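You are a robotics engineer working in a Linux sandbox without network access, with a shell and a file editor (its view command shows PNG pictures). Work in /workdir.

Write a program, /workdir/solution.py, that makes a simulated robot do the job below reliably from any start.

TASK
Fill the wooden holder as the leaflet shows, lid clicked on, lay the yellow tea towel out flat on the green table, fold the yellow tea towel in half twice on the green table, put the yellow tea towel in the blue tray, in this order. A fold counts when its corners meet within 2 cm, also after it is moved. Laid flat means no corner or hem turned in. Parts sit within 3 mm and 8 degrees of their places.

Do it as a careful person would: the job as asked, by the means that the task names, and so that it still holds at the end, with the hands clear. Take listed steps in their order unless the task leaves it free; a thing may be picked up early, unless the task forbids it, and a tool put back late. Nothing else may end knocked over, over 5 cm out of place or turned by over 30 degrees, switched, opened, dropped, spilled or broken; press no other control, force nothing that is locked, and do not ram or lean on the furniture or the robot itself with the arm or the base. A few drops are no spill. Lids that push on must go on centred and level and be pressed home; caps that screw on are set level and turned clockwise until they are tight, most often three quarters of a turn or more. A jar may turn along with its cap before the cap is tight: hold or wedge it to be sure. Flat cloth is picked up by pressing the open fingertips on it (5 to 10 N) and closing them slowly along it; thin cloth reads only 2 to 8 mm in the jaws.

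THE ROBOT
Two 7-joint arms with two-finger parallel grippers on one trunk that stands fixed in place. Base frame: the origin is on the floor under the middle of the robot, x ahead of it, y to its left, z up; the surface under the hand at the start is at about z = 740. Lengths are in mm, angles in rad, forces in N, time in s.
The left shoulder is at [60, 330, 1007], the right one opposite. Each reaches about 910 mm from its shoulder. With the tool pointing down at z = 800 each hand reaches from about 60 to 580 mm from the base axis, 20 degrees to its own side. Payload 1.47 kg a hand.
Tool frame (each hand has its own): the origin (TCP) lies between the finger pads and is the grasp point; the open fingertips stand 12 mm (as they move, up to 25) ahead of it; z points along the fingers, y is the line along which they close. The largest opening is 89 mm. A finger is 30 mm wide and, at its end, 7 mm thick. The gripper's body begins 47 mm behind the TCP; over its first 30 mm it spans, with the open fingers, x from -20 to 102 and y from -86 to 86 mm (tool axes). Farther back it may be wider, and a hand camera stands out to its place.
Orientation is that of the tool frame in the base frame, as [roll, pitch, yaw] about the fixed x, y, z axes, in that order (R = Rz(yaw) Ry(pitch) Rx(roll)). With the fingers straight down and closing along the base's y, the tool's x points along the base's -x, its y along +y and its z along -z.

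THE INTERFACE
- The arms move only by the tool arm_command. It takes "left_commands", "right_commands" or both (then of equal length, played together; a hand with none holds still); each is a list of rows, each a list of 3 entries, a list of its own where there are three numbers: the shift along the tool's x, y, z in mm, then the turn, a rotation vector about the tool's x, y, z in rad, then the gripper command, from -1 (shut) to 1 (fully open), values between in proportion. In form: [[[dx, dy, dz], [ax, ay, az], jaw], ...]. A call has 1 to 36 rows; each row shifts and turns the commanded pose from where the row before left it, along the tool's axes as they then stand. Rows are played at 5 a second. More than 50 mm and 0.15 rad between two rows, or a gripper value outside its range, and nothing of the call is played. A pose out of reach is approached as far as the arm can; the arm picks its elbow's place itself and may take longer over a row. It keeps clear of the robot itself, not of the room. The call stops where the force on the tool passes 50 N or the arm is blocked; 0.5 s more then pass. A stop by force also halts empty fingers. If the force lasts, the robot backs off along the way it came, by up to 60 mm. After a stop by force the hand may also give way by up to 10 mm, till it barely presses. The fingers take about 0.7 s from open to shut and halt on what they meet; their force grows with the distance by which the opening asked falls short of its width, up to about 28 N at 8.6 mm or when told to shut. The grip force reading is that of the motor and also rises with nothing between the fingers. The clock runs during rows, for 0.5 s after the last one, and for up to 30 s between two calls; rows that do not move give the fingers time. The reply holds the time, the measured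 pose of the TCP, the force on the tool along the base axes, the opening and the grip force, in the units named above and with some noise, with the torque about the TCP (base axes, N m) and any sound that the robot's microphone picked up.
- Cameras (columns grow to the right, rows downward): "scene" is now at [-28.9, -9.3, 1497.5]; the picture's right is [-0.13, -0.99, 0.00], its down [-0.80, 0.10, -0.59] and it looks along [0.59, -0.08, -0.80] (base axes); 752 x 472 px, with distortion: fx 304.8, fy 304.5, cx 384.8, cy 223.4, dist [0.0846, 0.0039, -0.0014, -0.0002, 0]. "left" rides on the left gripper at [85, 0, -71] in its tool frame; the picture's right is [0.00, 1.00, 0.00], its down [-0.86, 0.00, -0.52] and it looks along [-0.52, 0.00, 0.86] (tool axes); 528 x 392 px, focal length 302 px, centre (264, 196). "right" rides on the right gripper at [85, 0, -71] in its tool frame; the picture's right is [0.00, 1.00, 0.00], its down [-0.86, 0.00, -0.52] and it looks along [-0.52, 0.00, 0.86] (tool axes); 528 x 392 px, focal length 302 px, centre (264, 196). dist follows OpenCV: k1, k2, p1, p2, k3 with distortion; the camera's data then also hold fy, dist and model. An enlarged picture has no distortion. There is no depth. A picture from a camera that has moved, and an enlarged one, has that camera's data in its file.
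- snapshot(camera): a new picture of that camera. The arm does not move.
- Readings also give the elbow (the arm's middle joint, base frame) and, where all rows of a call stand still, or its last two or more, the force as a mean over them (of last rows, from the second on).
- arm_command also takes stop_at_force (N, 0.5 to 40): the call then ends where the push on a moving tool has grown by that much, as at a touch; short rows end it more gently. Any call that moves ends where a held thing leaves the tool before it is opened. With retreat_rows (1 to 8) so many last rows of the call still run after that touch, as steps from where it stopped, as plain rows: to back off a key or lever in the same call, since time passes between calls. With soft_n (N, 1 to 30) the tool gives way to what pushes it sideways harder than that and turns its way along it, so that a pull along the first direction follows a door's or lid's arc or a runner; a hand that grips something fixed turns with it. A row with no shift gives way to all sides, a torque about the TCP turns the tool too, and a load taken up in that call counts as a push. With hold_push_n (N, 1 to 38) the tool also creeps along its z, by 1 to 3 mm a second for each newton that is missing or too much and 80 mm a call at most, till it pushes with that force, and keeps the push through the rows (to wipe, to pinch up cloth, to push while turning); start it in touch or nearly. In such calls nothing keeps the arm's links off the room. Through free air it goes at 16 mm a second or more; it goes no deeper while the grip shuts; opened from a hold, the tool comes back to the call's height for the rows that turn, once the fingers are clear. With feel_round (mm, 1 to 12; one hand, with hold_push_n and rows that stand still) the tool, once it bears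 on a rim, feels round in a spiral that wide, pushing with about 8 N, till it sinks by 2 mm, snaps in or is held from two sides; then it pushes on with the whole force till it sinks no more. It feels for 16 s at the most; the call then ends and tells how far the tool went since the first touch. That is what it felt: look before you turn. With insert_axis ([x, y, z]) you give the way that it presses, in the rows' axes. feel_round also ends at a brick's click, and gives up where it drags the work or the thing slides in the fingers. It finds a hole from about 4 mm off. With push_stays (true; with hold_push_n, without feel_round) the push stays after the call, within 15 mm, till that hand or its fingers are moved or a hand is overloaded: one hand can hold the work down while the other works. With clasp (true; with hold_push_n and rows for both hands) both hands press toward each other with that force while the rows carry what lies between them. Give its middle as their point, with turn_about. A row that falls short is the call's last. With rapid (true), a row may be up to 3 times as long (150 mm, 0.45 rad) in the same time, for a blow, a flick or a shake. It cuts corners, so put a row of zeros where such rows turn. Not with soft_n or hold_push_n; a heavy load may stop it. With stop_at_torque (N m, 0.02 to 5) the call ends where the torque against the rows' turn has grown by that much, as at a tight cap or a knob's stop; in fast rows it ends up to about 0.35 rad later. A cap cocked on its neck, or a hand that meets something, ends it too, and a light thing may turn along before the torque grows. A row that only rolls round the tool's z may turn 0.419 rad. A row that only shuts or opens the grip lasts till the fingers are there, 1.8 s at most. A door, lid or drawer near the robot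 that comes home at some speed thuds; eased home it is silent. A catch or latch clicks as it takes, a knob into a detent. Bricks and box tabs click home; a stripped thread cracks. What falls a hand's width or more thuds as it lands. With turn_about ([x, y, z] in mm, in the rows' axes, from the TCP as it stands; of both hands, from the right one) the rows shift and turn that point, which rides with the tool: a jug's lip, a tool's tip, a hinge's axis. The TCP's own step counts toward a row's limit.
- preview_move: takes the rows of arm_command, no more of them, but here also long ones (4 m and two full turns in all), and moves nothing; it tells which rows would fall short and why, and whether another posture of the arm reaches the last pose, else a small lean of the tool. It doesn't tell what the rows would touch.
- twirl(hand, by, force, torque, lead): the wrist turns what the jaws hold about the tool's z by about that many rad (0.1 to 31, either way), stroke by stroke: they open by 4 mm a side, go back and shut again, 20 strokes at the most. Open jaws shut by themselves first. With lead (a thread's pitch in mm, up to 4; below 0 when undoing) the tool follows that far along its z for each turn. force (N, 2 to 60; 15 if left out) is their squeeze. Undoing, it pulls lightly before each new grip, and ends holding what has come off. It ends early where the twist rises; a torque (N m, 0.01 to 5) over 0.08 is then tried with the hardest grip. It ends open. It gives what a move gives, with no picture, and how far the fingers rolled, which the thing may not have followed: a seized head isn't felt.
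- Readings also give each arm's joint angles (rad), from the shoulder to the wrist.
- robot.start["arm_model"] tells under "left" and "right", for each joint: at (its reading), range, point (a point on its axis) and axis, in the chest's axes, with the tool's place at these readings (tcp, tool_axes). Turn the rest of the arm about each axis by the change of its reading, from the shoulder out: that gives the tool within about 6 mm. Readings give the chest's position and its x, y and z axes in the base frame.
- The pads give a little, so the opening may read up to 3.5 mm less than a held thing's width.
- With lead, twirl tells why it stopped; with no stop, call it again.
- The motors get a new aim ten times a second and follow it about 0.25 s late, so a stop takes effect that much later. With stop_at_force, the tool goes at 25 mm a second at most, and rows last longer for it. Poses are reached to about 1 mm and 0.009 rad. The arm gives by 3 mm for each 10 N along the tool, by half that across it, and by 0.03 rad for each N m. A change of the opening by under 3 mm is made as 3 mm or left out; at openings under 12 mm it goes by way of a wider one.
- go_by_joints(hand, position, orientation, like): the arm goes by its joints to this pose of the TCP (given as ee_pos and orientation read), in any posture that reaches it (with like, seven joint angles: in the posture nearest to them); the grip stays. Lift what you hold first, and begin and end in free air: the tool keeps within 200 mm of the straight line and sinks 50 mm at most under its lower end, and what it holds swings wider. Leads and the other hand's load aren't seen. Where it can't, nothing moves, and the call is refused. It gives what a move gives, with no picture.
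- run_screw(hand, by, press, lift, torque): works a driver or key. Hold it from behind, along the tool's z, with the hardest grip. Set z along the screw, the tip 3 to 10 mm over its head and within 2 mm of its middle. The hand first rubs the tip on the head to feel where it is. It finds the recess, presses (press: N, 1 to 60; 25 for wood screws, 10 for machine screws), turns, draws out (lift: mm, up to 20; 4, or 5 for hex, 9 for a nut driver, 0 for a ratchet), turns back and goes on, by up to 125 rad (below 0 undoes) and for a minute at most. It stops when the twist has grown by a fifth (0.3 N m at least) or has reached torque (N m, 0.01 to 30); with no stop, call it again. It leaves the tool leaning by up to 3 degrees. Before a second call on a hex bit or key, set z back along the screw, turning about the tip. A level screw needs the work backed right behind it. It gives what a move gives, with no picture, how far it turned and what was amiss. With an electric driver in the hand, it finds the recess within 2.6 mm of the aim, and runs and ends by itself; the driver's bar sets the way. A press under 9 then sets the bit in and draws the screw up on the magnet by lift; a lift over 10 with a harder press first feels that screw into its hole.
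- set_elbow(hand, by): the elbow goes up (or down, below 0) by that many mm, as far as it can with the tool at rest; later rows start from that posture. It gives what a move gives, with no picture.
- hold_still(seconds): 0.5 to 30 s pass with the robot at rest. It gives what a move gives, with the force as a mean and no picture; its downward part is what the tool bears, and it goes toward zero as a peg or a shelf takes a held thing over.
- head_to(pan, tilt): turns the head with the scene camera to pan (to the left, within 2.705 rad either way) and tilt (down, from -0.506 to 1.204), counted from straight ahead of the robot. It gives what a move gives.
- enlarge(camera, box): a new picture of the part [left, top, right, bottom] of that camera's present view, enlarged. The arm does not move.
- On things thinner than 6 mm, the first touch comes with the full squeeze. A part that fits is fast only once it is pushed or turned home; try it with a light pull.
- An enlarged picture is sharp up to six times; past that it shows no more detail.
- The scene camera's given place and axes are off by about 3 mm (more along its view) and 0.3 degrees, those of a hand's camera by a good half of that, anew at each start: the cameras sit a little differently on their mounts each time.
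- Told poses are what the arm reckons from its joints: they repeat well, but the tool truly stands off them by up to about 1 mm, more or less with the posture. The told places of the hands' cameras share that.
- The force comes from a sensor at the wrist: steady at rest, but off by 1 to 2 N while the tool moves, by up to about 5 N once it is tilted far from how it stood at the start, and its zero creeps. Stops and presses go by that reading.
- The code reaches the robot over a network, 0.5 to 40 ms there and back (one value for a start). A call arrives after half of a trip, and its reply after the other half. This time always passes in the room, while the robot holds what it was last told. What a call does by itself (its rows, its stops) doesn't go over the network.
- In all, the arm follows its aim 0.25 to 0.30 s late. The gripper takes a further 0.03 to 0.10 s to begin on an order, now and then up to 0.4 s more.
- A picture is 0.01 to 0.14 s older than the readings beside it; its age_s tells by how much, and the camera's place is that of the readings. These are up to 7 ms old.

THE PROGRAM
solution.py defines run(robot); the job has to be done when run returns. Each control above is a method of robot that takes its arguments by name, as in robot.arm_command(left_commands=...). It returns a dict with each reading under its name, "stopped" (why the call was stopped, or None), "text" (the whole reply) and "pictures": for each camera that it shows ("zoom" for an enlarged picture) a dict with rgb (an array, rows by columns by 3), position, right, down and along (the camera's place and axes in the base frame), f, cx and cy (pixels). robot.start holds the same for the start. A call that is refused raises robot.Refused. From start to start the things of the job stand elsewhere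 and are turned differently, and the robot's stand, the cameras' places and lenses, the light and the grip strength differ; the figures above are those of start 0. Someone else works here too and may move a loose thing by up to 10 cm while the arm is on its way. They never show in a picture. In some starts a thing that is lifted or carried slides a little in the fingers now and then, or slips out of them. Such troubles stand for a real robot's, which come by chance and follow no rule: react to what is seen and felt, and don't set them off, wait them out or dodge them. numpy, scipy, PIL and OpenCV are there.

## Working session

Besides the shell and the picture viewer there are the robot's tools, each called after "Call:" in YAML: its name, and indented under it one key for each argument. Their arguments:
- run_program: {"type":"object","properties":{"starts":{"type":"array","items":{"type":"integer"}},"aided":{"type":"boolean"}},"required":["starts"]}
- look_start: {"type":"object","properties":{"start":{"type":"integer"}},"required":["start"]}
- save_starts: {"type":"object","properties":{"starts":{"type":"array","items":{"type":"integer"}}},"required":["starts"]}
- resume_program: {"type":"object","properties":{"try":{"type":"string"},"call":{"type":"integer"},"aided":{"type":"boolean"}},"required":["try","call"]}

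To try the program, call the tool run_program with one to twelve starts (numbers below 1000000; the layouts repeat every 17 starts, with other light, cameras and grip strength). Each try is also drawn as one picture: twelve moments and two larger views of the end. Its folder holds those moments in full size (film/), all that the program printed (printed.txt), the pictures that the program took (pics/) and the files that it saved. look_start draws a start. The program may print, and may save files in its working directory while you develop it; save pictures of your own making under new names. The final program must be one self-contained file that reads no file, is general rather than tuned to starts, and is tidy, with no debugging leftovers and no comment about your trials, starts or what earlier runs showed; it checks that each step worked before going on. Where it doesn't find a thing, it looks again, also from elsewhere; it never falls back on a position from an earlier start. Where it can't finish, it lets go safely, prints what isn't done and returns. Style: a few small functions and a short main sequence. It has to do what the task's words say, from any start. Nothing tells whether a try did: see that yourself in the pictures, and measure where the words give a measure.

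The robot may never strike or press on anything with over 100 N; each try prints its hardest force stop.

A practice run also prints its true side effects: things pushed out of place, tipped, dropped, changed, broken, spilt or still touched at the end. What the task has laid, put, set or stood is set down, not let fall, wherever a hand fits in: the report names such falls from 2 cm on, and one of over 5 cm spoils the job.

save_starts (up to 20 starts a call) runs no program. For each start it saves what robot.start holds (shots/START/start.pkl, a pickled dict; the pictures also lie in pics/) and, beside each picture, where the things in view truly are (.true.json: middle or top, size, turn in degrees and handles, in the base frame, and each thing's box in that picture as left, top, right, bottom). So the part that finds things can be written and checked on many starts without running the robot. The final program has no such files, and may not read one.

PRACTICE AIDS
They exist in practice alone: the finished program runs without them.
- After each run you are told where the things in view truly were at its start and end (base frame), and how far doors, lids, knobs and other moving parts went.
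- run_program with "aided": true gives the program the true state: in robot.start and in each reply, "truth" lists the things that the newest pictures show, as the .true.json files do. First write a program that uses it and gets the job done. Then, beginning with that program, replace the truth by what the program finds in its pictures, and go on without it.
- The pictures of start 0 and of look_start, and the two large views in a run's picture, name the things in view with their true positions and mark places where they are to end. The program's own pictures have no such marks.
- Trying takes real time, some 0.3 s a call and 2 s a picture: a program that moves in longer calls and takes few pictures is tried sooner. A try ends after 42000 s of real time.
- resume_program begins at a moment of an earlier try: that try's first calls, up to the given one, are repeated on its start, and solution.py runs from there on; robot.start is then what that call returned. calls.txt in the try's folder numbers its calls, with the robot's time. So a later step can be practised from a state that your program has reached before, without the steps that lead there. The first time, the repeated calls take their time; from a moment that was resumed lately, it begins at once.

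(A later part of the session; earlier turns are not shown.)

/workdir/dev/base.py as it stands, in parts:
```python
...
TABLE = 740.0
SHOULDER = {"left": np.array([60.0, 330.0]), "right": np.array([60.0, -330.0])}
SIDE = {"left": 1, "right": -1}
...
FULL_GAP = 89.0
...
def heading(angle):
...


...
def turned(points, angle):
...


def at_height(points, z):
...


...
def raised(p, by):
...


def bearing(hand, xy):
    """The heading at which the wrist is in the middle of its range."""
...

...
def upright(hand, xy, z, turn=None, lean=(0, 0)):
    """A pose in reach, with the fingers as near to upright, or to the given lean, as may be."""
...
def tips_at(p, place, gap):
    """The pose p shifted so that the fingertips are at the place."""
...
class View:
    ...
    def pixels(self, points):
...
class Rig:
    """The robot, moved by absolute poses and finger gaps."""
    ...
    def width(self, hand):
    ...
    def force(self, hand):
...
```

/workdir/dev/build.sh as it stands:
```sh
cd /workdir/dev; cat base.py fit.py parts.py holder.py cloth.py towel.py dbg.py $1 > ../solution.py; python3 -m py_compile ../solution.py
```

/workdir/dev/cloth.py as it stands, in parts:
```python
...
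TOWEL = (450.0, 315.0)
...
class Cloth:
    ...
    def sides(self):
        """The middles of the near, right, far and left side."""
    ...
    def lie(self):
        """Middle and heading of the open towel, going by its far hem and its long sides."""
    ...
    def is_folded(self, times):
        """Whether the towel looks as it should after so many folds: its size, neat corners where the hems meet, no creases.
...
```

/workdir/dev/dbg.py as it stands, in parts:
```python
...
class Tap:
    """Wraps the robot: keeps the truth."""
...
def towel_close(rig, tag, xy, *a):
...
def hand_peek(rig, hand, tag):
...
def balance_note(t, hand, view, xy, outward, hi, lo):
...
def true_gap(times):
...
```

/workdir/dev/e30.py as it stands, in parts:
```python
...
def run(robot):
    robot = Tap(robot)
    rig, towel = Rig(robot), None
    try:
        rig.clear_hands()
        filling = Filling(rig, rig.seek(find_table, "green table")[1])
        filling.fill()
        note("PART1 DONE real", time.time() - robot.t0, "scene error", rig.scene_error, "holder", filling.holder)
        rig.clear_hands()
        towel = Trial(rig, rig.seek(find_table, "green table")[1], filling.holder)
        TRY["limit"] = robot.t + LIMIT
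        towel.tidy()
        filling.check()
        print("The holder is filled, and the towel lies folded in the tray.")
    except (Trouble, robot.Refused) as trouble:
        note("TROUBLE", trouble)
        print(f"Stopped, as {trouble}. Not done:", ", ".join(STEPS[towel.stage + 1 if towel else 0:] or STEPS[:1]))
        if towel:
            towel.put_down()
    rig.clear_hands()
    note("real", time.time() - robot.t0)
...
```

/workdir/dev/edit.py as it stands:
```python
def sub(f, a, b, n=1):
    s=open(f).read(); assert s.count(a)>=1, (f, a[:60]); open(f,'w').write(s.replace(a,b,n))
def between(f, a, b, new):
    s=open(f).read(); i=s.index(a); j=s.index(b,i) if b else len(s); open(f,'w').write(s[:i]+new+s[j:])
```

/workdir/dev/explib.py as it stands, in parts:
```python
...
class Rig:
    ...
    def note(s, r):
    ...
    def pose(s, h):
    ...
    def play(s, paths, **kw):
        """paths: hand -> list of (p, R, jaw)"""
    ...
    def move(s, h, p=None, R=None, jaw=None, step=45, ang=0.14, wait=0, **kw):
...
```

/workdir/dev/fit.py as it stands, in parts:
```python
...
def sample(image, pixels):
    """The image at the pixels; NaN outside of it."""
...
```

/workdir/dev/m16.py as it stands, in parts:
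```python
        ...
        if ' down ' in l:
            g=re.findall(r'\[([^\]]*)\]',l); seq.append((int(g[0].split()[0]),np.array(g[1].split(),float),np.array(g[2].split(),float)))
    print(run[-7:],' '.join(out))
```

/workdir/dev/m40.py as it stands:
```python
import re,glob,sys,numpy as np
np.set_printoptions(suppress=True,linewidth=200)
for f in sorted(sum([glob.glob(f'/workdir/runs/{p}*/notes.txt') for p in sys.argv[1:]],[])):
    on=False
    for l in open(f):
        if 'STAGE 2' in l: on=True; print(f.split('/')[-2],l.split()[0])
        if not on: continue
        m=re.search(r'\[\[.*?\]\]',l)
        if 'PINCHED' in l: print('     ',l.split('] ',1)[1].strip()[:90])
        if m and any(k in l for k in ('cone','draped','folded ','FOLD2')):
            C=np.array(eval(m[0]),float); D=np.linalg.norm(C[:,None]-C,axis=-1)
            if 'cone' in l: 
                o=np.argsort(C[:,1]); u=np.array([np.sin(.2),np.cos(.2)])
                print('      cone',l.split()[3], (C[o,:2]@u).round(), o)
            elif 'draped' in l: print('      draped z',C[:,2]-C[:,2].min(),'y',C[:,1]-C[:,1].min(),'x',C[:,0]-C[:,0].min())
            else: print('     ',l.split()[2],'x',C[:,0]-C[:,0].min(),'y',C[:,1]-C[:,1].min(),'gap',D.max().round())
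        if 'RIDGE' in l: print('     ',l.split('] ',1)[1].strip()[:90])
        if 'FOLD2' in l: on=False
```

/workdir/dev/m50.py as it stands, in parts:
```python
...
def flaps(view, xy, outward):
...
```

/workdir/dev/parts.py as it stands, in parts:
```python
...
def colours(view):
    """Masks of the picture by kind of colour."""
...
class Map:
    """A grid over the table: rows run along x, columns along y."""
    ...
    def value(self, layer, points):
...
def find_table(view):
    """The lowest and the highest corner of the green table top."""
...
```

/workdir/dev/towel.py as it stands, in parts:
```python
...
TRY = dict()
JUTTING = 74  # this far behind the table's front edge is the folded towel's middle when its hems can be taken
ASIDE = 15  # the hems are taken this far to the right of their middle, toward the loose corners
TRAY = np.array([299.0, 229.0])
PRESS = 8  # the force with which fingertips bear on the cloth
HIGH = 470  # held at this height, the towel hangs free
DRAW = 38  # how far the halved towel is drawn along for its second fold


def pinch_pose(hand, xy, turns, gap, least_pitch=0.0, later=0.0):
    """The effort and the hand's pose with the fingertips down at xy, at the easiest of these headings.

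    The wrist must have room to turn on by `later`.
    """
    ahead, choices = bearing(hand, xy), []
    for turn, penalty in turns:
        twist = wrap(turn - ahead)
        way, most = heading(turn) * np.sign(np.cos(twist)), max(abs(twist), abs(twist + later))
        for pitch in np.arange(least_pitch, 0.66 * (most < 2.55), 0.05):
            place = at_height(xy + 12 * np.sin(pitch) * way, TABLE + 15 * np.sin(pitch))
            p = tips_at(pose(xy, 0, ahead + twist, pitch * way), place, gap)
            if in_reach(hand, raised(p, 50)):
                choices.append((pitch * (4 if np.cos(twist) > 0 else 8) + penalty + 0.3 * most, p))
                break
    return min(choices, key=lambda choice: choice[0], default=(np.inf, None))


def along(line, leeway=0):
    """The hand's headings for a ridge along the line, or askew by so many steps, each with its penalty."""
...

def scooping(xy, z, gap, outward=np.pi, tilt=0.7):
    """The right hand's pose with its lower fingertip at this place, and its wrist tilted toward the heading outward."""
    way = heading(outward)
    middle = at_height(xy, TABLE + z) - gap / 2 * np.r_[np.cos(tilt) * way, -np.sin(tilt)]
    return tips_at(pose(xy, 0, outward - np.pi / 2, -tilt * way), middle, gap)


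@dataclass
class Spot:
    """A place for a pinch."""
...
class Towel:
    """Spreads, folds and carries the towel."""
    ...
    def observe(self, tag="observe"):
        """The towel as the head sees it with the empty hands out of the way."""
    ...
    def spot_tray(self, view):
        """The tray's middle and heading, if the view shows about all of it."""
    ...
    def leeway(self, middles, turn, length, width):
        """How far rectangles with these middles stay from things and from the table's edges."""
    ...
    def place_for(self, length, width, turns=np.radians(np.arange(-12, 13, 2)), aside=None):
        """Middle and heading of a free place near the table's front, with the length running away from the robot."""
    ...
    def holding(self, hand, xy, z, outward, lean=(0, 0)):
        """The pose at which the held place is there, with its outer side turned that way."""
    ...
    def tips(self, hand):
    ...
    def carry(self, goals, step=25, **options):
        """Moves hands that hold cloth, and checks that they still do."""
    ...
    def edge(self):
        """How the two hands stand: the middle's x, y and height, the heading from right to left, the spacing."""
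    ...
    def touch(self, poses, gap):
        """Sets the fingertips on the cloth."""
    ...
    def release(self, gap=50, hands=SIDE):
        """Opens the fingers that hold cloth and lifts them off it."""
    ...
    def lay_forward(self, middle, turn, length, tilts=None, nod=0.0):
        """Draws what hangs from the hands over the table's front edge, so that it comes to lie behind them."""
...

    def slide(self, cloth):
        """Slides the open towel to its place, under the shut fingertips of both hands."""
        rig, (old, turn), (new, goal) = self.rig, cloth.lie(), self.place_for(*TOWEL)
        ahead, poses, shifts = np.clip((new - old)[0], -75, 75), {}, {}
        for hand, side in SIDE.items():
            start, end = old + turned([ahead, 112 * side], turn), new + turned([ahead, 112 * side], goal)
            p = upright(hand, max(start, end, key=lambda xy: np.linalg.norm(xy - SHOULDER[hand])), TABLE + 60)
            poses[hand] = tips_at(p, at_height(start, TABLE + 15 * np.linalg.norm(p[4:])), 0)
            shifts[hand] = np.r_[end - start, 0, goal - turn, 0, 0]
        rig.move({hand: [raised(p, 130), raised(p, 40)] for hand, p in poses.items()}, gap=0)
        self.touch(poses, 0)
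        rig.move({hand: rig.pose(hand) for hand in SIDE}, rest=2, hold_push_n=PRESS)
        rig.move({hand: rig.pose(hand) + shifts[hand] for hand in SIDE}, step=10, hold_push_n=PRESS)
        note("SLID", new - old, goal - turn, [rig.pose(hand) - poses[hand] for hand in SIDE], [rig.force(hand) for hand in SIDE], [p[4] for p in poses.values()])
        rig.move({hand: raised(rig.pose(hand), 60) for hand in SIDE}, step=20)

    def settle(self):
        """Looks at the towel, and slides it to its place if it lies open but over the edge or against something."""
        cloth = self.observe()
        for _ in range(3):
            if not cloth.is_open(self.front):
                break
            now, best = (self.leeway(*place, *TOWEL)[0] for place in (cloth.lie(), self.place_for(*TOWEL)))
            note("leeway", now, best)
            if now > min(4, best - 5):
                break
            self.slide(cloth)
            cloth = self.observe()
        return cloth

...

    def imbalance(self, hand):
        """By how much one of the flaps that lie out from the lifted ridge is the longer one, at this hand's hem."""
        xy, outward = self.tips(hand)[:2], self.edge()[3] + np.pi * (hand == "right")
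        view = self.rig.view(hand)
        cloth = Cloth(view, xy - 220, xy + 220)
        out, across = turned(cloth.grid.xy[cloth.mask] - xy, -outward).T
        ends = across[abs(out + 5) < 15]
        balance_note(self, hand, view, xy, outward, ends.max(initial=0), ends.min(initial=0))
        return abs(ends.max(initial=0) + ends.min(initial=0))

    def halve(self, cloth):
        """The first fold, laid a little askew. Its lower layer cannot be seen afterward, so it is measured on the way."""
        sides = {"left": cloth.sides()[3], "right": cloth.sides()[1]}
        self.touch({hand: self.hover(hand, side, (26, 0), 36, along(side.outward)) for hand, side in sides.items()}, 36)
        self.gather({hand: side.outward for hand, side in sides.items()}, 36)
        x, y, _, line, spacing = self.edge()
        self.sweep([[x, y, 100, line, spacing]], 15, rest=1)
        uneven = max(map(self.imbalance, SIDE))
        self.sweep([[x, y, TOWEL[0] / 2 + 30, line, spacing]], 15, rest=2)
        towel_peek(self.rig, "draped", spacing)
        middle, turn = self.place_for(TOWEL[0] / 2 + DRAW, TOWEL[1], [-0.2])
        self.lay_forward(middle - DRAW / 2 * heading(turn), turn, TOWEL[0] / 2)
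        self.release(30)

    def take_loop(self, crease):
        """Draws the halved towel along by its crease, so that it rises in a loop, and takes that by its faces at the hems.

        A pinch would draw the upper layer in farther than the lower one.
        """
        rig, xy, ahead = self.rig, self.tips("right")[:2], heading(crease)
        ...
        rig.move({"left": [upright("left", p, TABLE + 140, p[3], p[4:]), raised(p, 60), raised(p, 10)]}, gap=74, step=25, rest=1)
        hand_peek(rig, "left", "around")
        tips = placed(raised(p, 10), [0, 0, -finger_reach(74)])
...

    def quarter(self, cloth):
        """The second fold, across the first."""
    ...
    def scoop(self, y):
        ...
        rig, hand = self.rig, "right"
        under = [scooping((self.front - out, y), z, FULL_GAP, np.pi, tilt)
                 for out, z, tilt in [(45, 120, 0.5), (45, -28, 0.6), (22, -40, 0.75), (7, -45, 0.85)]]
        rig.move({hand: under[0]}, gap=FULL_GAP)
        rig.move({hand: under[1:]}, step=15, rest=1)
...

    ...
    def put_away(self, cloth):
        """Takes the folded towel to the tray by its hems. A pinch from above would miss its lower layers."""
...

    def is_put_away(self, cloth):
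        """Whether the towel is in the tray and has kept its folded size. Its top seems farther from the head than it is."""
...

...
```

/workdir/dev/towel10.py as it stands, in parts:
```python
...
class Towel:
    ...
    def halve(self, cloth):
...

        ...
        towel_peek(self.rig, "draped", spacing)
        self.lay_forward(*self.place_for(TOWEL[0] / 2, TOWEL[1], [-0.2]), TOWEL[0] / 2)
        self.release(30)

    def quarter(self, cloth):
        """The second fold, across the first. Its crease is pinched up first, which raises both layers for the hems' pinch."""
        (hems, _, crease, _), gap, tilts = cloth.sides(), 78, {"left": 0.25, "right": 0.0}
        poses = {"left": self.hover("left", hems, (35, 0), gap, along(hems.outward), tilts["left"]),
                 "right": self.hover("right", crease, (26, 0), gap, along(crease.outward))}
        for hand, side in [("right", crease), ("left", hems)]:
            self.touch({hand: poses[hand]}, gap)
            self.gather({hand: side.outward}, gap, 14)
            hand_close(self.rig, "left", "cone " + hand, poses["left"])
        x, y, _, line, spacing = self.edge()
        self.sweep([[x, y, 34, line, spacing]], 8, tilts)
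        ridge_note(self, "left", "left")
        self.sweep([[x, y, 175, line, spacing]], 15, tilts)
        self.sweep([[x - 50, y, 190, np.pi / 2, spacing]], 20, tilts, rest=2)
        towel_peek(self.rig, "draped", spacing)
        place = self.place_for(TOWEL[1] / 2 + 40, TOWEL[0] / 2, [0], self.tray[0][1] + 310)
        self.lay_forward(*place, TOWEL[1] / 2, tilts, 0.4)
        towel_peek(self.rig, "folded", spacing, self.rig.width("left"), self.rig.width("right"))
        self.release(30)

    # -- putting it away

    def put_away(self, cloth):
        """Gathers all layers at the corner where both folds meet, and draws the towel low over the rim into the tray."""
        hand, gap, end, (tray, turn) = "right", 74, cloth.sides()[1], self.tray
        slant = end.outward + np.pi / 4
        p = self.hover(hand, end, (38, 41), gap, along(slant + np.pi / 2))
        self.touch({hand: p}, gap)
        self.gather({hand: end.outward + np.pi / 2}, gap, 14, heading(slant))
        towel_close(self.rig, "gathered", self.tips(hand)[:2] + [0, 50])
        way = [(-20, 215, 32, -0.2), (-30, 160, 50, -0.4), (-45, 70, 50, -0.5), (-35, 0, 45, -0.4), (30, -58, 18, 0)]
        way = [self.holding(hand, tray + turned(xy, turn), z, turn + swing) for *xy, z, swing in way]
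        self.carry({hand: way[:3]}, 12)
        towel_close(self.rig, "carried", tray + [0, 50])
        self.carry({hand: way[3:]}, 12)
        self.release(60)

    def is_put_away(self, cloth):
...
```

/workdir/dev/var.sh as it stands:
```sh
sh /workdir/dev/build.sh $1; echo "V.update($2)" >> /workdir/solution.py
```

```bash
cd /workdir/dev; python3 - <<'E'
from edit import *
import glob,re
f='towel.py'
between(f,'    def imbalance(self, hand):','    def halve(self',
'''    def flaps(self, hand, xy, outward):
        """How far the cloth lies out to either side of a ridge's end, as the hand's camera sees it."""
        view, band = self.rig.view(hand), Map((-20, -220), (10, 220), 1).xy
        yellow = sample(colours(view)["yellow"], view.pixels(at_height(xy + turned(band, outward), TABLE + 2))) > 0.5
        across = band[0, yellow.sum(0) > 4, 1]
        balance_note(self, hand, view, xy, outward, across.max(initial=0), across.min(initial=0))
        return np.array([across.max(initial=0), -across.min(initial=0)])

    def imbalance(self, hand):
        """By how much one of the flaps that hang from this hand is the longer one."""
        return np.ptp(self.flaps(hand, self.tips(hand)[:2], self.edge()[3] + np.pi * (hand == "right")))

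''')
between(f,'    def take_loop(self','        hand_peek(rig, "left", "around")',
'''    def raise_loop(self, crease):
        """Draws the halved towel along by its crease till it has risen in a high loop; gives the pose for the loop's end."""
        xy, ahead, far = self.tips("right")[:2], heading(crease), 28
        self.carry({"right": self.holding("right", xy, 50, crease)}, 10)
        while True:
            end = xy + (far - 163) * ahead
            p = pinch_pose("left", end, along(crease), 74, 0.3)[1]
            if p is None:
                raise Lost
            self.carry({"right": self.holding("right", xy + far * ahead, 50 + TRY.get("climb", 0) * (far - 28), crease)}, 10)
            self.rig.move({"left": upright("left", p, TABLE + 140, p[3], p[4:])}, gap=74, rest=1)
            excess = self.flaps("left", end, crease + np.pi).sum() - TRY.get("width", 258)
            if excess < 6 or far == DRAW:
                return p
            far = min(far + excess, DRAW)

    def take_loop(self, crease):
        """Takes the halved towel's hems by the faces of a loop. A pinch would draw the upper layer in farther than the lower."""
        rig, ahead, p = self.rig, heading(crease), self.raise_loop(crease)
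        rig.move({"left": [raised(p, 60), raised(p, 10)]}, step=25, rest=1)
''')
sub(f,'DRAW = 38  # how far the halved towel is drawn along for its second fold','DRAW = 80  # how far at most the halved towel is drawn along for its second fold')
sub(f,'''        under = [scooping((self.front - out, y), z, FULL_GAP, np.pi, tilt)
                 for out, z, tilt in [(45, 120, 0.5), (45, -28, 0.6), (22, -40, 0.75), (7, -45, 0.85)]]
''','''        way = [(45, -28, 0.6), (22, -40, 0.75)] if self.front > 310 else [(45, -28, 0.55), (27, -32, 0.55), (16, -40, 0.7)]
        under = [scooping((self.front - out, y), z, FULL_GAP, np.pi, tilt)
                 for out, z, tilt in [(45, 120, 0.5), *way, (7, -45, 0.85)]]
''')
errs={}
for n in glob.glob('/workdir/runs/071*/notes.txt'):
    l=[l for l in open(n) if 'PART1 DONE' in l][0]
    e,h=[[float(x) for x in m.split()] for m in re.findall(r'\[([^\]]*)\]',l)[1:3]]
    errs[tuple(round(x) for x in h[:2])]=e
open('e32.py','w').write(f'ERRS = {errs}\n'+'''def resumed(robot):
    rig = Rig(robot)
    TRY.update(V); note('VARIANT', V)
    rig.parked = set(SIDE); rig.view('scene')
    th = robot.truth['wooden holder']
    rig.scene_error = np.array(ERRS[min(ERRS, key=lambda k: np.linalg.norm(np.subtract(k, th['centre'][:2])))])
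    return Towel(rig, find_table(rig.view('scene')), pose(th['centre'][:2], TABLE, np.radians(th['yaw'])))
def run(robot):
    robot = Tap(robot); t = resumed(robot)
    try:
        t.quarter(t.observe('fold1'))
        c = t.observe('fold2'); c.is_folded(2)
        if V['away'] and true_gap(2) < 30:
            t.put_away(c)
            t.is_put_away(t.observe('tray'))
    except (Trouble, Lost) as e:
        note('TROUBLE', repr(e))
V = dict(away=True)
''')
open('m51.py','w').write('''import re,glob,sys,numpy as np
np.set_printoptions(suppress=True,linewidth=200)
for f in sorted(sum([glob.glob(f'/workdir/runs/{p}*/notes.txt') for p in sys.argv[1:]],[])):
    on=False; name=f.split('/')[-2]
    for l in open(f):
        if 'FOLD1' in l: on=True; print('\\n'+name,l.split()[0],end=': ')
        if not on: continue
        m=re.search(r'\\[\\[.*?\\]\\]',l); sq=lambda s:re.sub(r'\\s+',' ',s.replace('.0 ',' ').replace('. ',' ').replace('.]',']')).strip()
        if 'PINCHED right 78' in l: print('w',l.split('[')[2].split(']')[0],end=' ')
        if 'BALANCE' in l: print('B',sq(l.split('left')[-1].split('out')[0].replace('true','')),end=' ')
        if 'shut across' in l: print('W',l.split(' w ')[1].strip(),end=' ')
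        if m and ('FOLD2' in l or 'TRAY' in l):
            C=np.array(eval(m[0]),float); C=C[np.argsort(C[:,2])]; D=np.linalg.norm(C[:,None]-C,axis=-1); D2=np.linalg.norm((C[:,None]-C)[...,:2],axis=-1)
            print('\\n   ',l.split()[2],sq(l.split('area')[1].split(']')[0])+']',sq(f"x{C[:,0]-C[:,0].min()} y{C[:,1]-C[:,1].min()}"),'GAP',int(D.max()),int(D2.max()),end=' ')
        if 'folded? 2' in l: print(l.split('folded? 2')[1].strip(),end=' ')
        if 'TROUBLE' in l or 'LOST' in l: print(l.strip()[:40],end=' ')
        if 'OBSERVE' in l: on=False
print()
''')
E
sh var.sh e32.py "dict()"; python3 lint.py | grep -v used
```

```text
(no output)
```

Call:
resume_program:
  try: "071_start139"
  call: 335
  aided: true

```text
start 139: the program ran to its end; ended at 650 s after 41 calls; force stops 0; side effects: none; picture: runs/074_start139/film.png
truly, at the start (base frame, mm): wooden holder middle [616.0, 383.0, 769.0], turned -88.0 degrees; large pastry ring middle [535.0, 178.0, 748.0], turned 67.0 degrees; medium pastry ring middle [455.0, 448.0, 748.0], turned 98.0 degrees; small pastry ring middle [446.0, 347.0, 748.0], turned -110.0 degrees; tiny pastry ring middle [418.0, 45.0, 748.0], turned -39.0 degrees; round cake stamp middle [367.0, 176.0, 765.0], turned 137.0 degrees; square cake stamp middle [359.0, 238.0, 765.0], turned -94.0 degrees; triangular cake stamp middle [361.0, 501.0, 765.0], turned 8.0 degrees; oblong cake stamp middle [356.0, 353.0, 765.0], turned 80.0 degrees; dye pot middle [342.0, 431.0, 755.0], turned -58.0 degrees; dye pot lid middle [288.0, 270.0, 746.0], turned -104.0 degrees; yellow tea towel middle [490.0, -31.0, 759.0], its own corners [[401.0, -83.0, 741.0], [493.0, -152.0, 749.0], [631.0, 34.0, 741.0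], [475.0, 99.0, 741.0]], 27% lying open; green table top [615.0, -50.0, 740.0], turned -90.0 degrees; tray top [488.0, -502.0, 744.0], turned -84.0 degrees
truly, at the end (base frame, mm): wooden holder middle [616.0, 384.0, 769.0], turned -87.0 degrees; large pastry ring middle [612.0, 462.0, 766.0], turned 98.0 degrees; medium pastry ring middle [611.0, 461.0, 776.0], turned 95.0 degrees; small pastry ring middle [612.0, 462.0, 786.0], turned -99.0 degrees; tiny pastry ring middle [612.0, 462.0, 796.0], turned 14.0 degrees; round cake stamp middle [589.0, 401.0, 775.0], turned 167.0 degrees; square cake stamp middle [639.0, 402.0, 775.0], turned -87.0 degrees; triangular cake stamp middle [587.0, 352.0, 775.0], turned 33.0 degrees; oblong cake stamp middle [642.0, 350.0, 775.0], turned 93.0 degrees; dye pot middle [620.0, 297.0, 765.0], turned -75.0 degrees; dye pot lid middle [620.0, 297.0, 781.0], turned -86.0 degrees; yellow tea towel middle [392.0, -188.0, 745.0], its own corners [[306.0, -92.0, 741.0], [345.0, -60.0, 741.0], [334.0, -67.0, 741.0], [296.0, -93.0, 742.0]], 28% lying open; green table top [615.0, -50.0, 740.0], turned -90.0 degrees; tray top [488.0, -502.0, 744.0], turned -84.0 degrees; blue tray middle [488.0, -502.0, 752.0], turned -84.0 degrees
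```

Call:
resume_program:
  try: "071_start141"
  call: 415
  aided: true

```text
start 141: the program ran to its end; ended at 800 s after 47 calls; force stops 0; side effects: none; picture: runs/075_start141/film.png
truly, at the start (base frame, mm): wooden holder middle [706.0, 272.0, 769.0], turned 99.0 degrees; large pastry ring middle [528.0, 387.0, 748.0], turned 176.0 degrees; medium pastry ring middle [651.0, 471.0, 748.0], turned 173.0 degrees; small pastry ring middle [582.0, 307.0, 748.0], turned -101.0 degrees; tiny pastry ring middle [450.0, 218.0, 748.0], turned 157.0 degrees; round cake stamp middle [514.0, 96.0, 765.0], turned -100.0 degrees; square cake stamp middle [575.0, 144.0, 765.0], turned 46.0 degrees; triangular cake stamp middle [581.0, 561.0, 765.0], turned 177.0 degrees; oblong cake stamp middle [516.0, 255.0, 765.0], turned -97.0 degrees; dye pot middle [493.0, 536.0, 755.0], turned 156.0 degrees; dye pot lid middle [470.0, 466.0, 746.0], turned -72.0 degrees; yellow tea towel middle [628.0, -58.0, 761.0], its own corners [[529.0, -99.0, 741.0], [639.0, -159.0, 757.0], [762.0, 2.0, 741.0], [639.0, 66.0, 741.0]], 24% lying open; green table top [765.0, 0.0, 740.0], turned -90.0 degrees; tray top [744.0, -426.0, 744.0], turned -87.0 degrees
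truly, at the end (base frame, mm): wooden holder middle [705.0, 274.0, 769.0], turned 99.0 degrees; large pastry ring middle [718.0, 198.0, 766.0], turned 157.0 degrees; medium pastry ring middle [717.0, 198.0, 776.0], turned 148.0 degrees; small pastry ring middle [717.0, 198.0, 786.0], turned -111.0 degrees; tiny pastry ring middle [717.0, 196.0, 796.0], turned 161.0 degrees; round cake stamp middle [732.0, 260.0, 775.0], turned -65.0 degrees; square cake stamp middle [683.0, 252.0, 775.0], turned 98.0 degrees; triangular cake stamp middle [722.0, 311.0, 775.0], turned 99.0 degrees; oblong cake stamp middle [675.0, 304.0, 775.0], turned -81.0 degrees; dye pot middle [690.0, 360.0, 765.0], turned 139.0 degrees; dye pot lid middle [690.0, 360.0, 781.0], turned -82.0 degrees; yellow tea towel middle [516.0, -151.0, 744.0], its own corners [[472.0, -9.0, 741.0], [447.0, -46.0, 749.0], [386.0, -149.0, 719.0], [396.0, -170.0, 686.0]], 34% lying open; green table top [765.0, 0.0, 740.0], turned -90.0 degrees; tray top [744.0, -426.0, 744.0], turned -87.0 degrees
```

```bash
cd /workdir; python3 dev/m51.py 074 075
```

```text
074_start139 [4: w 3.1 B 4 135 -131 [-142 132 135 -144] B 3 130 -127 [-137 128 131 -141] W 8.4 3.1 B -27 90 -117 [-127 76 85 -131] 
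    FOLD2 42 [223 152 214 181.] x[10 49 38 0] y[ 1 33 26 0] GAP 59 59 False [0.2, 0.32, 0.18, 0.42] 829.69 
075_start141 [4: w 4.5 B 1 142 -141 [-127 154 141 -147] B 5 138 -133 [-119 151 137 -139] B 7 136 -129 [-115 149 135 -136] B 7 135 -128 [-114 148 134 -135] W 11.1 4.5 B 11 136 -125 [-111 132 124 -131] 
    FOLD2 49 [228 215 206 142.] x[10 0 86 61] y[ 0 21 161 124] GAP 186 178 False [0.16, 0.09, 0.18, 0.29] 1445.31 
```

```bash
cd /workdir/dev; python3 m19.py 4 400 074_start139:0:40:hand,balance 075_start141:0:40:hand,balance; grep -E "side right|around|shut" ../runs/07[45]*/notes.txt | sed -E 's/\[\[.*//' | cut -d: -f2-
```

```text
[6 593s] side right [544.2   21.68] [-8.74 -0.18] -0.18 
[22 616s]   around across [ 137. -127. -130.  141.] along [ -7. -17. -10.  -5.] z [2. 1. 1. 1.] w 73.6 3.1
[26 621s]   shut across [ 132.  -94. -103.  135.] along [-11. -33. -25.  -8.] z [2. 1. 1. 1.] w 8.4 3.1
[6 739s] side right [690.96 -49.91] [-14.91  -2.14] -0.24 
[28 769s]   around across [ 114. -148. -133.  135.] along [-15.  36.  -5. -12.] z [3. 3. 1. 1.] w 74.4 4.5
[32 773s]   shut across [ 111. -140. -124.  132.] along [-14.  29. -10. -11.] z [3. 3. 1. 1.] w 11.1 4.5
```

View /workdir/view/m.png

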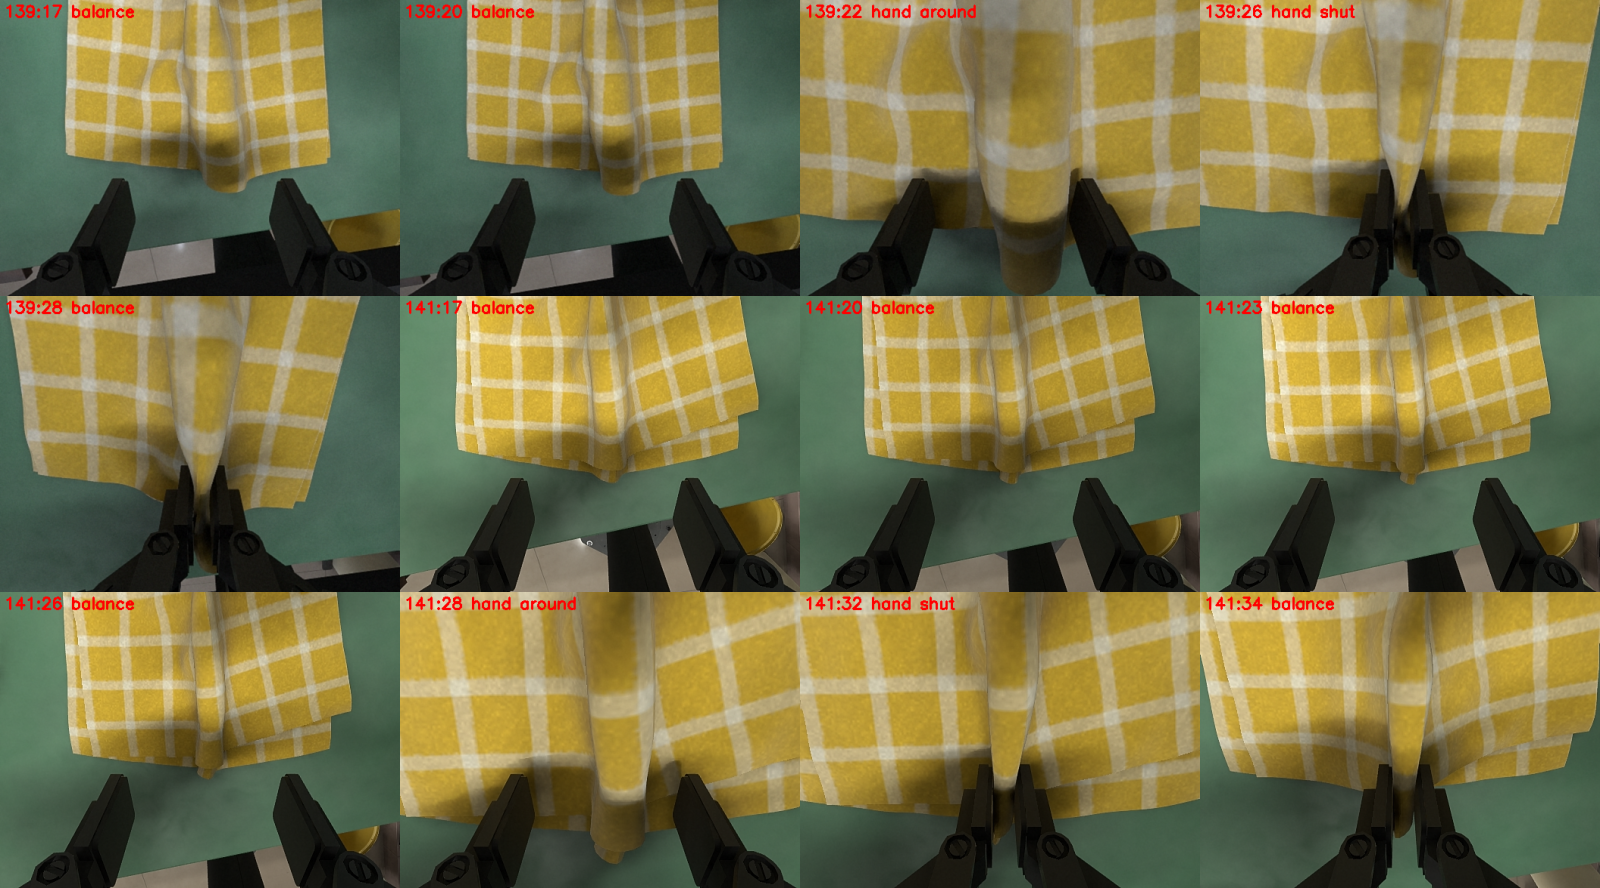

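```bash
cd /workdir/runs; for d in 04[3-9]* 05[0-3]* 057*; do if grep -qE "RIDGE|around" $d/notes.txt 2>/dev/null; then echo "$d $(grep -m1 VARIANT $d/notes.txt | cut -d'{' -f2 | tr -d "' " | cut -c1-130)"; grep -E "RIDGE|around|shut across|FOLD2" $d/notes.txt | sed -E 's/\[\[.*\]\]//; s/area.*sides/sides/; s/^\[[^]]*\]//; s/ +/ /g' | tr '\n' ';' | cut -c1-330; echo; fi; done
```

```text
043_start104 }
 RIDGE left true [-119. 117. 117. -118.] w 4.9 4.3; FOLD2 sides [ 2. 5. 8. 10.] diag [ 4. 10.];

050_start119 
 RIDGE left true [-112. 117. 121. -96.] w 4.5 6.7; FOLD2 sides [ 7. 4. 28. 20.] diag [ 9. 27.]; RIDGE left true [-119. 97. 115. -117.] w 4.5 6.7; FOLD2 sides [ 8. 15. 6. 6.] diag [10. 11.];

050_start120 
 RIDGE left true [ 128. -102. -102. 121.] w 4.3 3.6; FOLD2 sides [24. 7. 15. 14.] diag [28. 11.];

050_start122 
 RIDGE left true [ 124. -117. -116. 111.] w 3.8 4.5; FOLD2 sides [19. 9. 9. 20.] diag [28. 5.]; RIDGE left true [ 115. -102. -115. 117.] w 4.8 7.0; FOLD2 sides [13. 16. 2. 7.] diag [ 8. 17.];

050_start123 
 RIDGE left true [-117. 110. 101. -115.] w 5.2 8.1; FOLD2 sides [15. 15. 21. 8.] diag [26. 13.];

050_start125 
 RIDGE left true [ 117. -103. -113. 105.] w 6.0 5.2; FOLD2 sides [17. 17. 22. 21.] diag [ 8. 23.];

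050_start126 
 RIDGE left true [-113. 118. 134. -104.] w 4.4 4.0; FOLD2 sides [11. 26. 38. 4.] diag [36. 13.];

050_start127 
 RIDGE left true [ 118. -102. -117. 118.] w 6.0 4.4; FOLD2 sides [16. 19. 6. 7.] diag [10. 20.];

050_start128 
 RIDGE left true [-136. 110. 102. -120.] w 4.0 8.4; FOLD2 sides [ 9. 23. 12. 23.] diag [32. 16.];

050_start129 
 RIDGE left true [-101. 121. 120. -95.] w 5.2 7.5; FOLD2 sides [13. 15. 29. 20.] diag [10. 28.]; RIDGE left true [ 115. -99. -115. 113.] w 4.9 4.3; FOLD2 sides [21. 23. 11. 7.] diag [12. 26.];

050_start130 
 RIDGE left true [ 119. -115. -119. 98.] w 4.3 4.3; FOLD2 sides [11. 4. 5. 17.] diag [15. 8.];

052_start104 gap:78,until:14,way:[(0,50),(30,50)],inset:25,off:0,open:74,pitch:0.25,h:10,stops:[40,20,0],lay:1}
 around across [ 129. -131. -129. 129.] along [-25. -34. -32. -27.] z [1. 1. 3. 3.] w 74.0 4.9; FOLD2 sides [ 3. 5. 12. 11.] diag [ 5. 15.];

053_start104 gap:46,until:12,way:[(0,26),(45,26)],spacing:168,off:0,open:74,pitch:0.25,h:9,mid:18,top:26,lay:1}
 around across [ 169. -141. -141. 169.] along [ 3. -37. -33. 2.] z [1. 1. 3. 3.] w 73.7 5.9; shut across [ 169. -142. -139. 169.] along [ 6. -34. -32. 5.] z [1. 1. 3. 3.] w 0.0 5.9;
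```

```bash
cd /workdir/dev; cp towel.py towel16.py; python3 - <<'E'
from edit import *
f='towel.py'
between(f,'def scooping(','@dataclass\nclass Spot','''def scooping(hand, xy, z, gap, tilt=0.7, turn=0.0):
    """The pose with the nearer fingertip at this place, and the fingers tilted to point toward the heading turn."""
    way = heading(turn)
    middle = at_height(xy, TABLE + z) + gap / 2 * np.r_[np.cos(tilt) * way, np.sin(tilt)]
    return tips_at(pose(xy, 0, turn - SIDE[hand] * np.pi / 2, tilt * way), middle, gap)


''')
between(f,'JUTTING = 74','TRAY = np','''JUTTING = 40  # how far a side stands out over the table's front edge when it is taken from below
ASIDE = 15  # the folded towel's hems are taken this far to the left of their middle, toward the loose corners
''')
between(f,'DRAW = 80','\n\ndef pinch_pose','')
between(f,'    def slide(self, cloth):','    def settle(self)','''    def slide(self, stops, ahead, span):
        """Slides the towel under the shut fingertips of both hands, through these stops for its middle and heading."""
        rig, poses, shifts = self.rig, {}, {}
        way = np.vstack([stops[0], *(np.linspace(a, b, 2 + int(abs(b[2] - a[2]) / 0.15))[1:] for a, b in zip(stops, stops[1:]))])
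        swings = way[:, 2] - way[[0, -1], 2].mean()
        for hand, side in SIDE.items():
            path = way[:, :2] + [turned([ahead, span / 2 * side], swing) for swing in swings]
            farthest = max(path, key=lambda xy: np.linalg.norm(xy - SHOULDER[hand]))
            p = upright(hand, farthest, TABLE + 60, bearing(hand, farthest) + swings[0])
            poses[hand] = tips_at(p, at_height(path[0], TABLE + 15 * np.linalg.norm(p[4:])), 0)
            shifts[hand] = [pose(xy - path[0], 0, swing - swings[0]) for xy, swing in zip(path[1:], swings[1:])]
        rig.move({hand: [raised(p, 130), raised(p, 40)] for hand, p in poses.items()}, gap=0)
        self.touch(poses, 0)
        rig.move({hand: rig.pose(hand) for hand in SIDE}, rest=2, hold_push_n=PRESS)
        rig.move({hand: rig.pose(hand) + shifts[hand] for hand in SIDE}, step=10, hold_push_n=PRESS)
        note("SLID", way[-1] - way[0], [rig.pose(hand) - poses[hand] - shifts[hand][-1] for hand in SIDE], [rig.force(hand) for hand in SIDE])
        rig.move({hand: raised(rig.pose(hand), 60) for hand in SIDE}, step=20)

''')
between(f,'            now, best = (self.leeway','            cloth = self.observe()\n        return cloth','''            old, new = cloth.lie(), self.place_for(*TOWEL)
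            note("leeway", self.leeway(*old, *TOWEL), self.leeway(*new, *TOWEL))
            if self.leeway(*old, *TOWEL) > min(4, self.leeway(*new, *TOWEL) - 5):
                break
            self.slide([np.r_[old], np.r_[new]], np.clip((new[0] - old[0])[0], -75, 75), 224)
''')
between(f,'        middle, turn = self.place_for(TOWEL[0] / 2 + DRAW','    def is_put_away','''        self.lay_forward(*self.place_for(TOWEL[0] / 2, TOWEL[1], [-0.2]), TOWEL[0] / 2)
        self.release(30)

    def turn_round(self, cloth):
        """Gives the halved towel a quarter turn, so that its right side juts over the table's front edge."""
        pivots = Map((self.front + 130, -150), (self.front + 175, 150), 5).xy.reshape(-1, 2)
        y = self.place_for(TOWEL[1] - JUTTING, TOWEL[0] / 2, [0], 0)[0][1]
        pivot = pivots[np.argmax(np.minimum(self.grid.value(self.clear, pivots), 210) + 0.1 * (pivots[:, 0] - abs(pivots[:, 1] - y)))]
        note("pivot", pivot, self.grid.value(self.clear, pivot[None]), y)
        self.slide(np.array([[*cloth.tips().mean(0), cloth.sides()[2].outward], [*pivot, -0.8],
                             [self.front + TOWEL[1] / 2 - JUTTING, y, -np.pi / 2]]), 0, 200)

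    def jut(self, middle, turn, goal):
        """Slides the folded towel under the open fingertips, till its middle is at goal and its heading is zero."""
        rig, hand = self.rig, "right"
        p = tips_at(upright(hand, middle, TABLE + 60, turn + np.pi / 2), at_height(middle, TABLE + 4), FULL_GAP)
        rig.move({hand: raised(p, 130)}, gap=FULL_GAP)
        self.touch({hand: p}, FULL_GAP)
        rig.move({hand: rig.pose(hand)}, rest=2, hold_push_n=6)
        shifts = [pose((goal - middle) * axes, 0, -turn) for axes in ([0, 1], [1, 1])]
        rig.move({hand: rig.pose(hand) + shifts}, step=8, hold_push_n=6)
        rig.move({hand: raised(rig.pose(hand), 60)}, step=20)

    def scoop(self, ys):
        """Takes the jutting side by its faces, with one finger from below; tells whether the hands hold it."""
        rig, start, closing = self.rig, (45, 120, FULL_GAP, 0.5), [(7, 2, gap) for gap in (FULL_GAP, 76, 64, 52, 38, 24, 12, 0)]
        way = [(45, -28, 0.6), (22, -40, 0.75)] if self.front > 310 else [(45, -28, 0.55), (27, -32, 0.55), (16, -40, 0.7)]
        under = [(out, z, FULL_GAP, tilt) for out, z, tilt in [*way, (7, -45, 0.85)]]

        def poses(stops):
            return {hand: [scooping(hand, (self.front - out, y), *stop) for out, *stop in stops] for hand, y in ys.items()}

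        def grip(stops):
            rig.play({hand: [(p, stop[2]) for p, stop in zip(path, stops)] for hand, path in poses(stops).items()})

        rig.move(poses([start]), gap=FULL_GAP)
        if not rig.move(poses(under), step=15, rest=1):
            hand_peek(rig, "right", "under")
            rig.move(poses(closing[:1]), step=8)
            grip(closing + closing[-1:] * 2)
            hand_peek(rig, "right", "shut")
            if all(rig.width(hand) > 3 / len(ys) for hand in ys):
                self.twist = {hand: -np.pi / 2 for hand in ys}
                return True
            grip(closing[::-1])
            rig.move(poses(under[::-1]), step=15)
        rig.move(poses([start]), step=15)
        return False

    def take_side(self, cloth, turn, length, offsets):
        """Brings the side that faces away from the heading turn over the table's edge, and takes all its layers there.

        A pinch from above would miss the lower ones. Gives the middle and the heading that the towel then has.
        """
        for _ in range(5):
            back = max(cloth.sides(), key=lambda side: np.cos(side.outward - turn))
            middle, turn = back.xy - (length / 2 + 2) * heading(back.outward), back.outward
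            goal = np.array([self.front + length / 2 - JUTTING, max(middle[1], -135 - offsets["right"])])
            note("jutting?", middle, middle - goal, turn, self.front)
            if abs(turn) > 0.12 / len(offsets) or not -6 < (middle - goal)[0] < 10 or (goal - middle)[1] > 15:
                self.jut(middle, turn, goal)
            elif self.scoop({hand: middle[1] - turn * (middle[0] - self.front) + y for hand, y in offsets.items()}):
                return middle, turn
            cloth, turn = self.observe("jutted"), 0
        raise Lost

    def quarter(self, cloth):
        """The second fold, across the first: one side is laid on the other."""
        self.turn_round(cloth)
        middle, turn = self.take_side(self.observe("turned"), 0, TOWEL[1], {"left": 82, "right": -82})
        ahead, grips = heading(turn), {hand: self.tips(hand)[:2] for hand in SIDE}

        def across(hand, share, z, tilt, gap=0):
            return scooping(hand, grips[hand] + share * (2 * (middle - grips[hand]) @ ahead + TRY.get("over", 0)) * ahead, z, gap, tilt)

        for leg in TRY.get("arc", [[(0.15, 45, 0.55), (0.5, 115, 0.2)], [(0.8, 70, 0), (0.95, 30, -0.1)], [(1, 9, -0.1)]]):
            self.carry({hand: [across(hand, *stop) for stop in leg] for hand in SIDE}, 12, rest=1)
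            hand_peek(self.rig, "left", "carried")
            towel_close(self.rig, "carried", middle)
        self.rig.play({hand: [(across(hand, 1, 9 + gap / 4, -0.1, gap), gap) for gap in (8, 16, 24, 32, 40, 40)] for hand in SIDE})
        hand_peek(self.rig, "left", "opened")
        self.release(40)

    # -- putting it away

    def put_away(self, cloth):
        """Lifts the folded towel by its hems, sets its fold into the tray's far end, and lays it down from there."""
        rig, hand = self.rig, "right"

        def over_tray(near, z, gap=0):
            xy = self.tray[0] + turned([-near, ASIDE], self.tray[1])
            tilt = np.interp(np.linalg.norm(xy - SHOULDER[hand]), [350, 430, 760, 900], [0.25, 0.7, 0.7, 1.0])
            return scooping(hand, xy, z, gap, tilt, self.tray[1])

        self.take_side(cloth, -np.pi / 2, TOWEL[0] / 2, {hand: ASIDE})
        self.carry({hand: [scooping(hand, self.tips(hand)[:2] + [far, 0], z, 0) for far, z in [(20, 80), (132, 250)]]}, 15)
        self.carry({hand: over_tray(-205, 250)}, 15, rest=1)
        self.tray = self.spot_tray(rig.view("scene")) or self.tray
        for leg in [[(-205, 250), (-185, 215)], [(-105, 160), (15, 70)], [(70, 14)]]:
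            self.carry({hand: [over_tray(*stop) for stop in leg]}, 15, rest=1)
            towel_close(rig, "carried", self.tray[0])
        rig.play({hand: [(over_tray(70 + gap, 14 + gap / 2, gap), gap) for gap in (8, 16, 24, 32, 40, 40)]})
        self.release(40)

''')
sub('m51.py',"if m and ('FOLD2' in l or 'TRAY' in l):","if m and any(k in l for k in ('FOLD1','TURNED')):\n            C=np.array(eval(m[0]),float); D=np.linalg.norm(C[:,None]-C,axis=-1); print(l.split()[2],sq(str(np.unique(np.sort(D,1)[:,1].round()))),end=' ')\n        if m and ('FOLD2' in l or 'TRAY' in l):")
E
sh var.sh e32.py "dict()"; python3 lint.py | grep -v used
```

```text
(no output)
```

Call:
resume_program:
  try: "071_start139"
  call: 335
  aided: true

```text
start 139: the program ran to its end; ended at 641 s after 32 calls; force stops 4, the hardest at 63 N; side effects: ms towel is still touched; picture: runs/076_start139/film.png
truly, at the start (base frame, mm): wooden holder middle [616.0, 383.0, 769.0], turned -88.0 degrees; large pastry ring middle [535.0, 178.0, 748.0], turned 67.0 degrees; medium pastry ring middle [455.0, 448.0, 748.0], turned 98.0 degrees; small pastry ring middle [446.0, 347.0, 748.0], turned -110.0 degrees; tiny pastry ring middle [418.0, 45.0, 748.0], turned -39.0 degrees; round cake stamp middle [367.0, 176.0, 765.0], turned 137.0 degrees; square cake stamp middle [359.0, 238.0, 765.0], turned -94.0 degrees; triangular cake stamp middle [361.0, 501.0, 765.0], turned 8.0 degrees; oblong cake stamp middle [356.0, 353.0, 765.0], turned 80.0 degrees; dye pot middle [342.0, 431.0, 755.0], turned -58.0 degrees; dye pot lid middle [288.0, 270.0, 746.0], turned -104.0 degrees; yellow tea towel middle [490.0, -31.0, 759.0], its own corners [[401.0, -83.0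, 741.0], [493.0, -152.0, 749.0], [631.0, 34.0, 741.0], [475.0, 99.0, 741.0]], 27% lying open; green table top [615.0, -50.0, 740.0], turned -90.0 degrees; tray top [488.0, -502.0, 744.0], turned -84.0 degrees
truly, at the end (base frame, mm): wooden holder middle [616.0, 384.0, 769.0], turned -87.0 degrees; large pastry ring middle [612.0, 462.0, 766.0], turned 98.0 degrees; medium pastry ring middle [611.0, 461.0, 776.0], turned 95.0 degrees; small pastry ring middle [612.0, 462.0, 786.0], turned -99.0 degrees; tiny pastry ring middle [612.0, 462.0, 796.0], turned 14.0 degrees; round cake stamp middle [589.0, 401.0, 775.0], turned 167.0 degrees; square cake stamp middle [639.0, 402.0, 775.0], turned -87.0 degrees; triangular cake stamp middle [587.0, 352.0, 775.0], turned 33.0 degrees; oblong cake stamp middle [642.0, 350.0, 775.0], turned 93.0 degrees; dye pot middle [620.0, 297.0, 765.0], turned -75.0 degrees; dye pot lid middle [620.0, 297.0, 781.0], turned -86.0 degrees; yellow tea towel middle [395.0, 9.0, 744.0], its own corners [[534.0, 122.0, 742.0], [378.0, 99.0, 746.0], [305.0, 115.0, 758.0], [537.0, 120.0, 741.0]], 40% lying open; green table top [615.0, -50.0, 740.0], turned -90.0 degrees; tray top [488.0, -502.0, 744.0], turned -84.0 degrees
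```

```bash
cd /workdir/dev; python3 m51.py 076; sed -E 's/ open.*//' ../runs/076*/notes.txt | cut -c1-210 | sed -n 3,16p; python3 m19.py 4 400 076_start139:0:200:fold,turned,hand,tray
```

```text
076_start139 [4: FOLD1 [4 7] TURNED [ 2 16] W 64.1 84.0 [32 641s] LOST [0.0, 51.5] stopped in ro [32 641s] TROUBLE Lost() 
[4 589s] place [425.26   0.  ] 0 15.0
[4 589s] pivot [442.76   0.  ] [296.96] 0.0
[11 608s] SLID [-40.49 -42.58  -1.39] [array([ 1.47, -0.56,  2.1 , -0.  ,  0.  ,  0.  ]), array([ 1.81,  0.36,  1.8 , -0.  ,  0.  ,  0.  ])] [array([-1.2,  2.3,  8.3]), array([ 0.7, -1. ,  7.6])]
[18 615s] TURNED area 66 [224. 287. 226. 283.] [0.76, 0.61, 0.25, 0.25] [[547, 117, 742], [243, 118, 725], [249, 112, 712], [549, 116, 741]]
[18 615s] jutting? [389.96   1.68] [-0.3  0. ] -0.0 272.76
[19 620s] ASTRAY 23.16 {'left': array([  1.18,  19.04, -13.13,  -0.01,  -0.02,  -0.08]), 'right': array([  0.08, -16.86,  -9.33,   0.02,  -0.02,   0.08])} head pan, tilt: [-0.086, 0.99]
[21 623s] ASTRAY 26.25 {'left': array([ -2.62,  20.14, -16.63,   0.  ,  -0.03,  -0.04]), 'right': array([ -1.52, -19.36, -12.43,   0.02,  -0.02,   0.06])} stops so far: 1, the hardest at 50 N
[25 627s] JUTTED area 66 [214. 287. 226. 283.] [0.77, 0.65, 0.25, 0.17, 0.02] [[547, 117, 742], [243, 118, 725], [249, 112, 712], [549, 116, 741]]
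[25 627s] jutting? [389.89   4.32] [-0.37  0.  ] -0.02 272.76
[28 637s]   under across [-263.    9.    1. -266.] along [182. 193. 186. 180.] z [  2. -31. -39.   1.] w 88.8 88.8
[31 640s]   shut across [-256.   -3.   -4. -259.] along [194. 197. 194. 192.] z [ 2. 19.  6.  1.] w 64.1 84.0
[32 641s] LOST [0.0, 51.5] stopped in row 3 (right hand): the force on the tool passed its limit at 50 N (the readings are from after the stop); the commanded pose is now the measured one
[32 641s] TROUBLE Lost()
```

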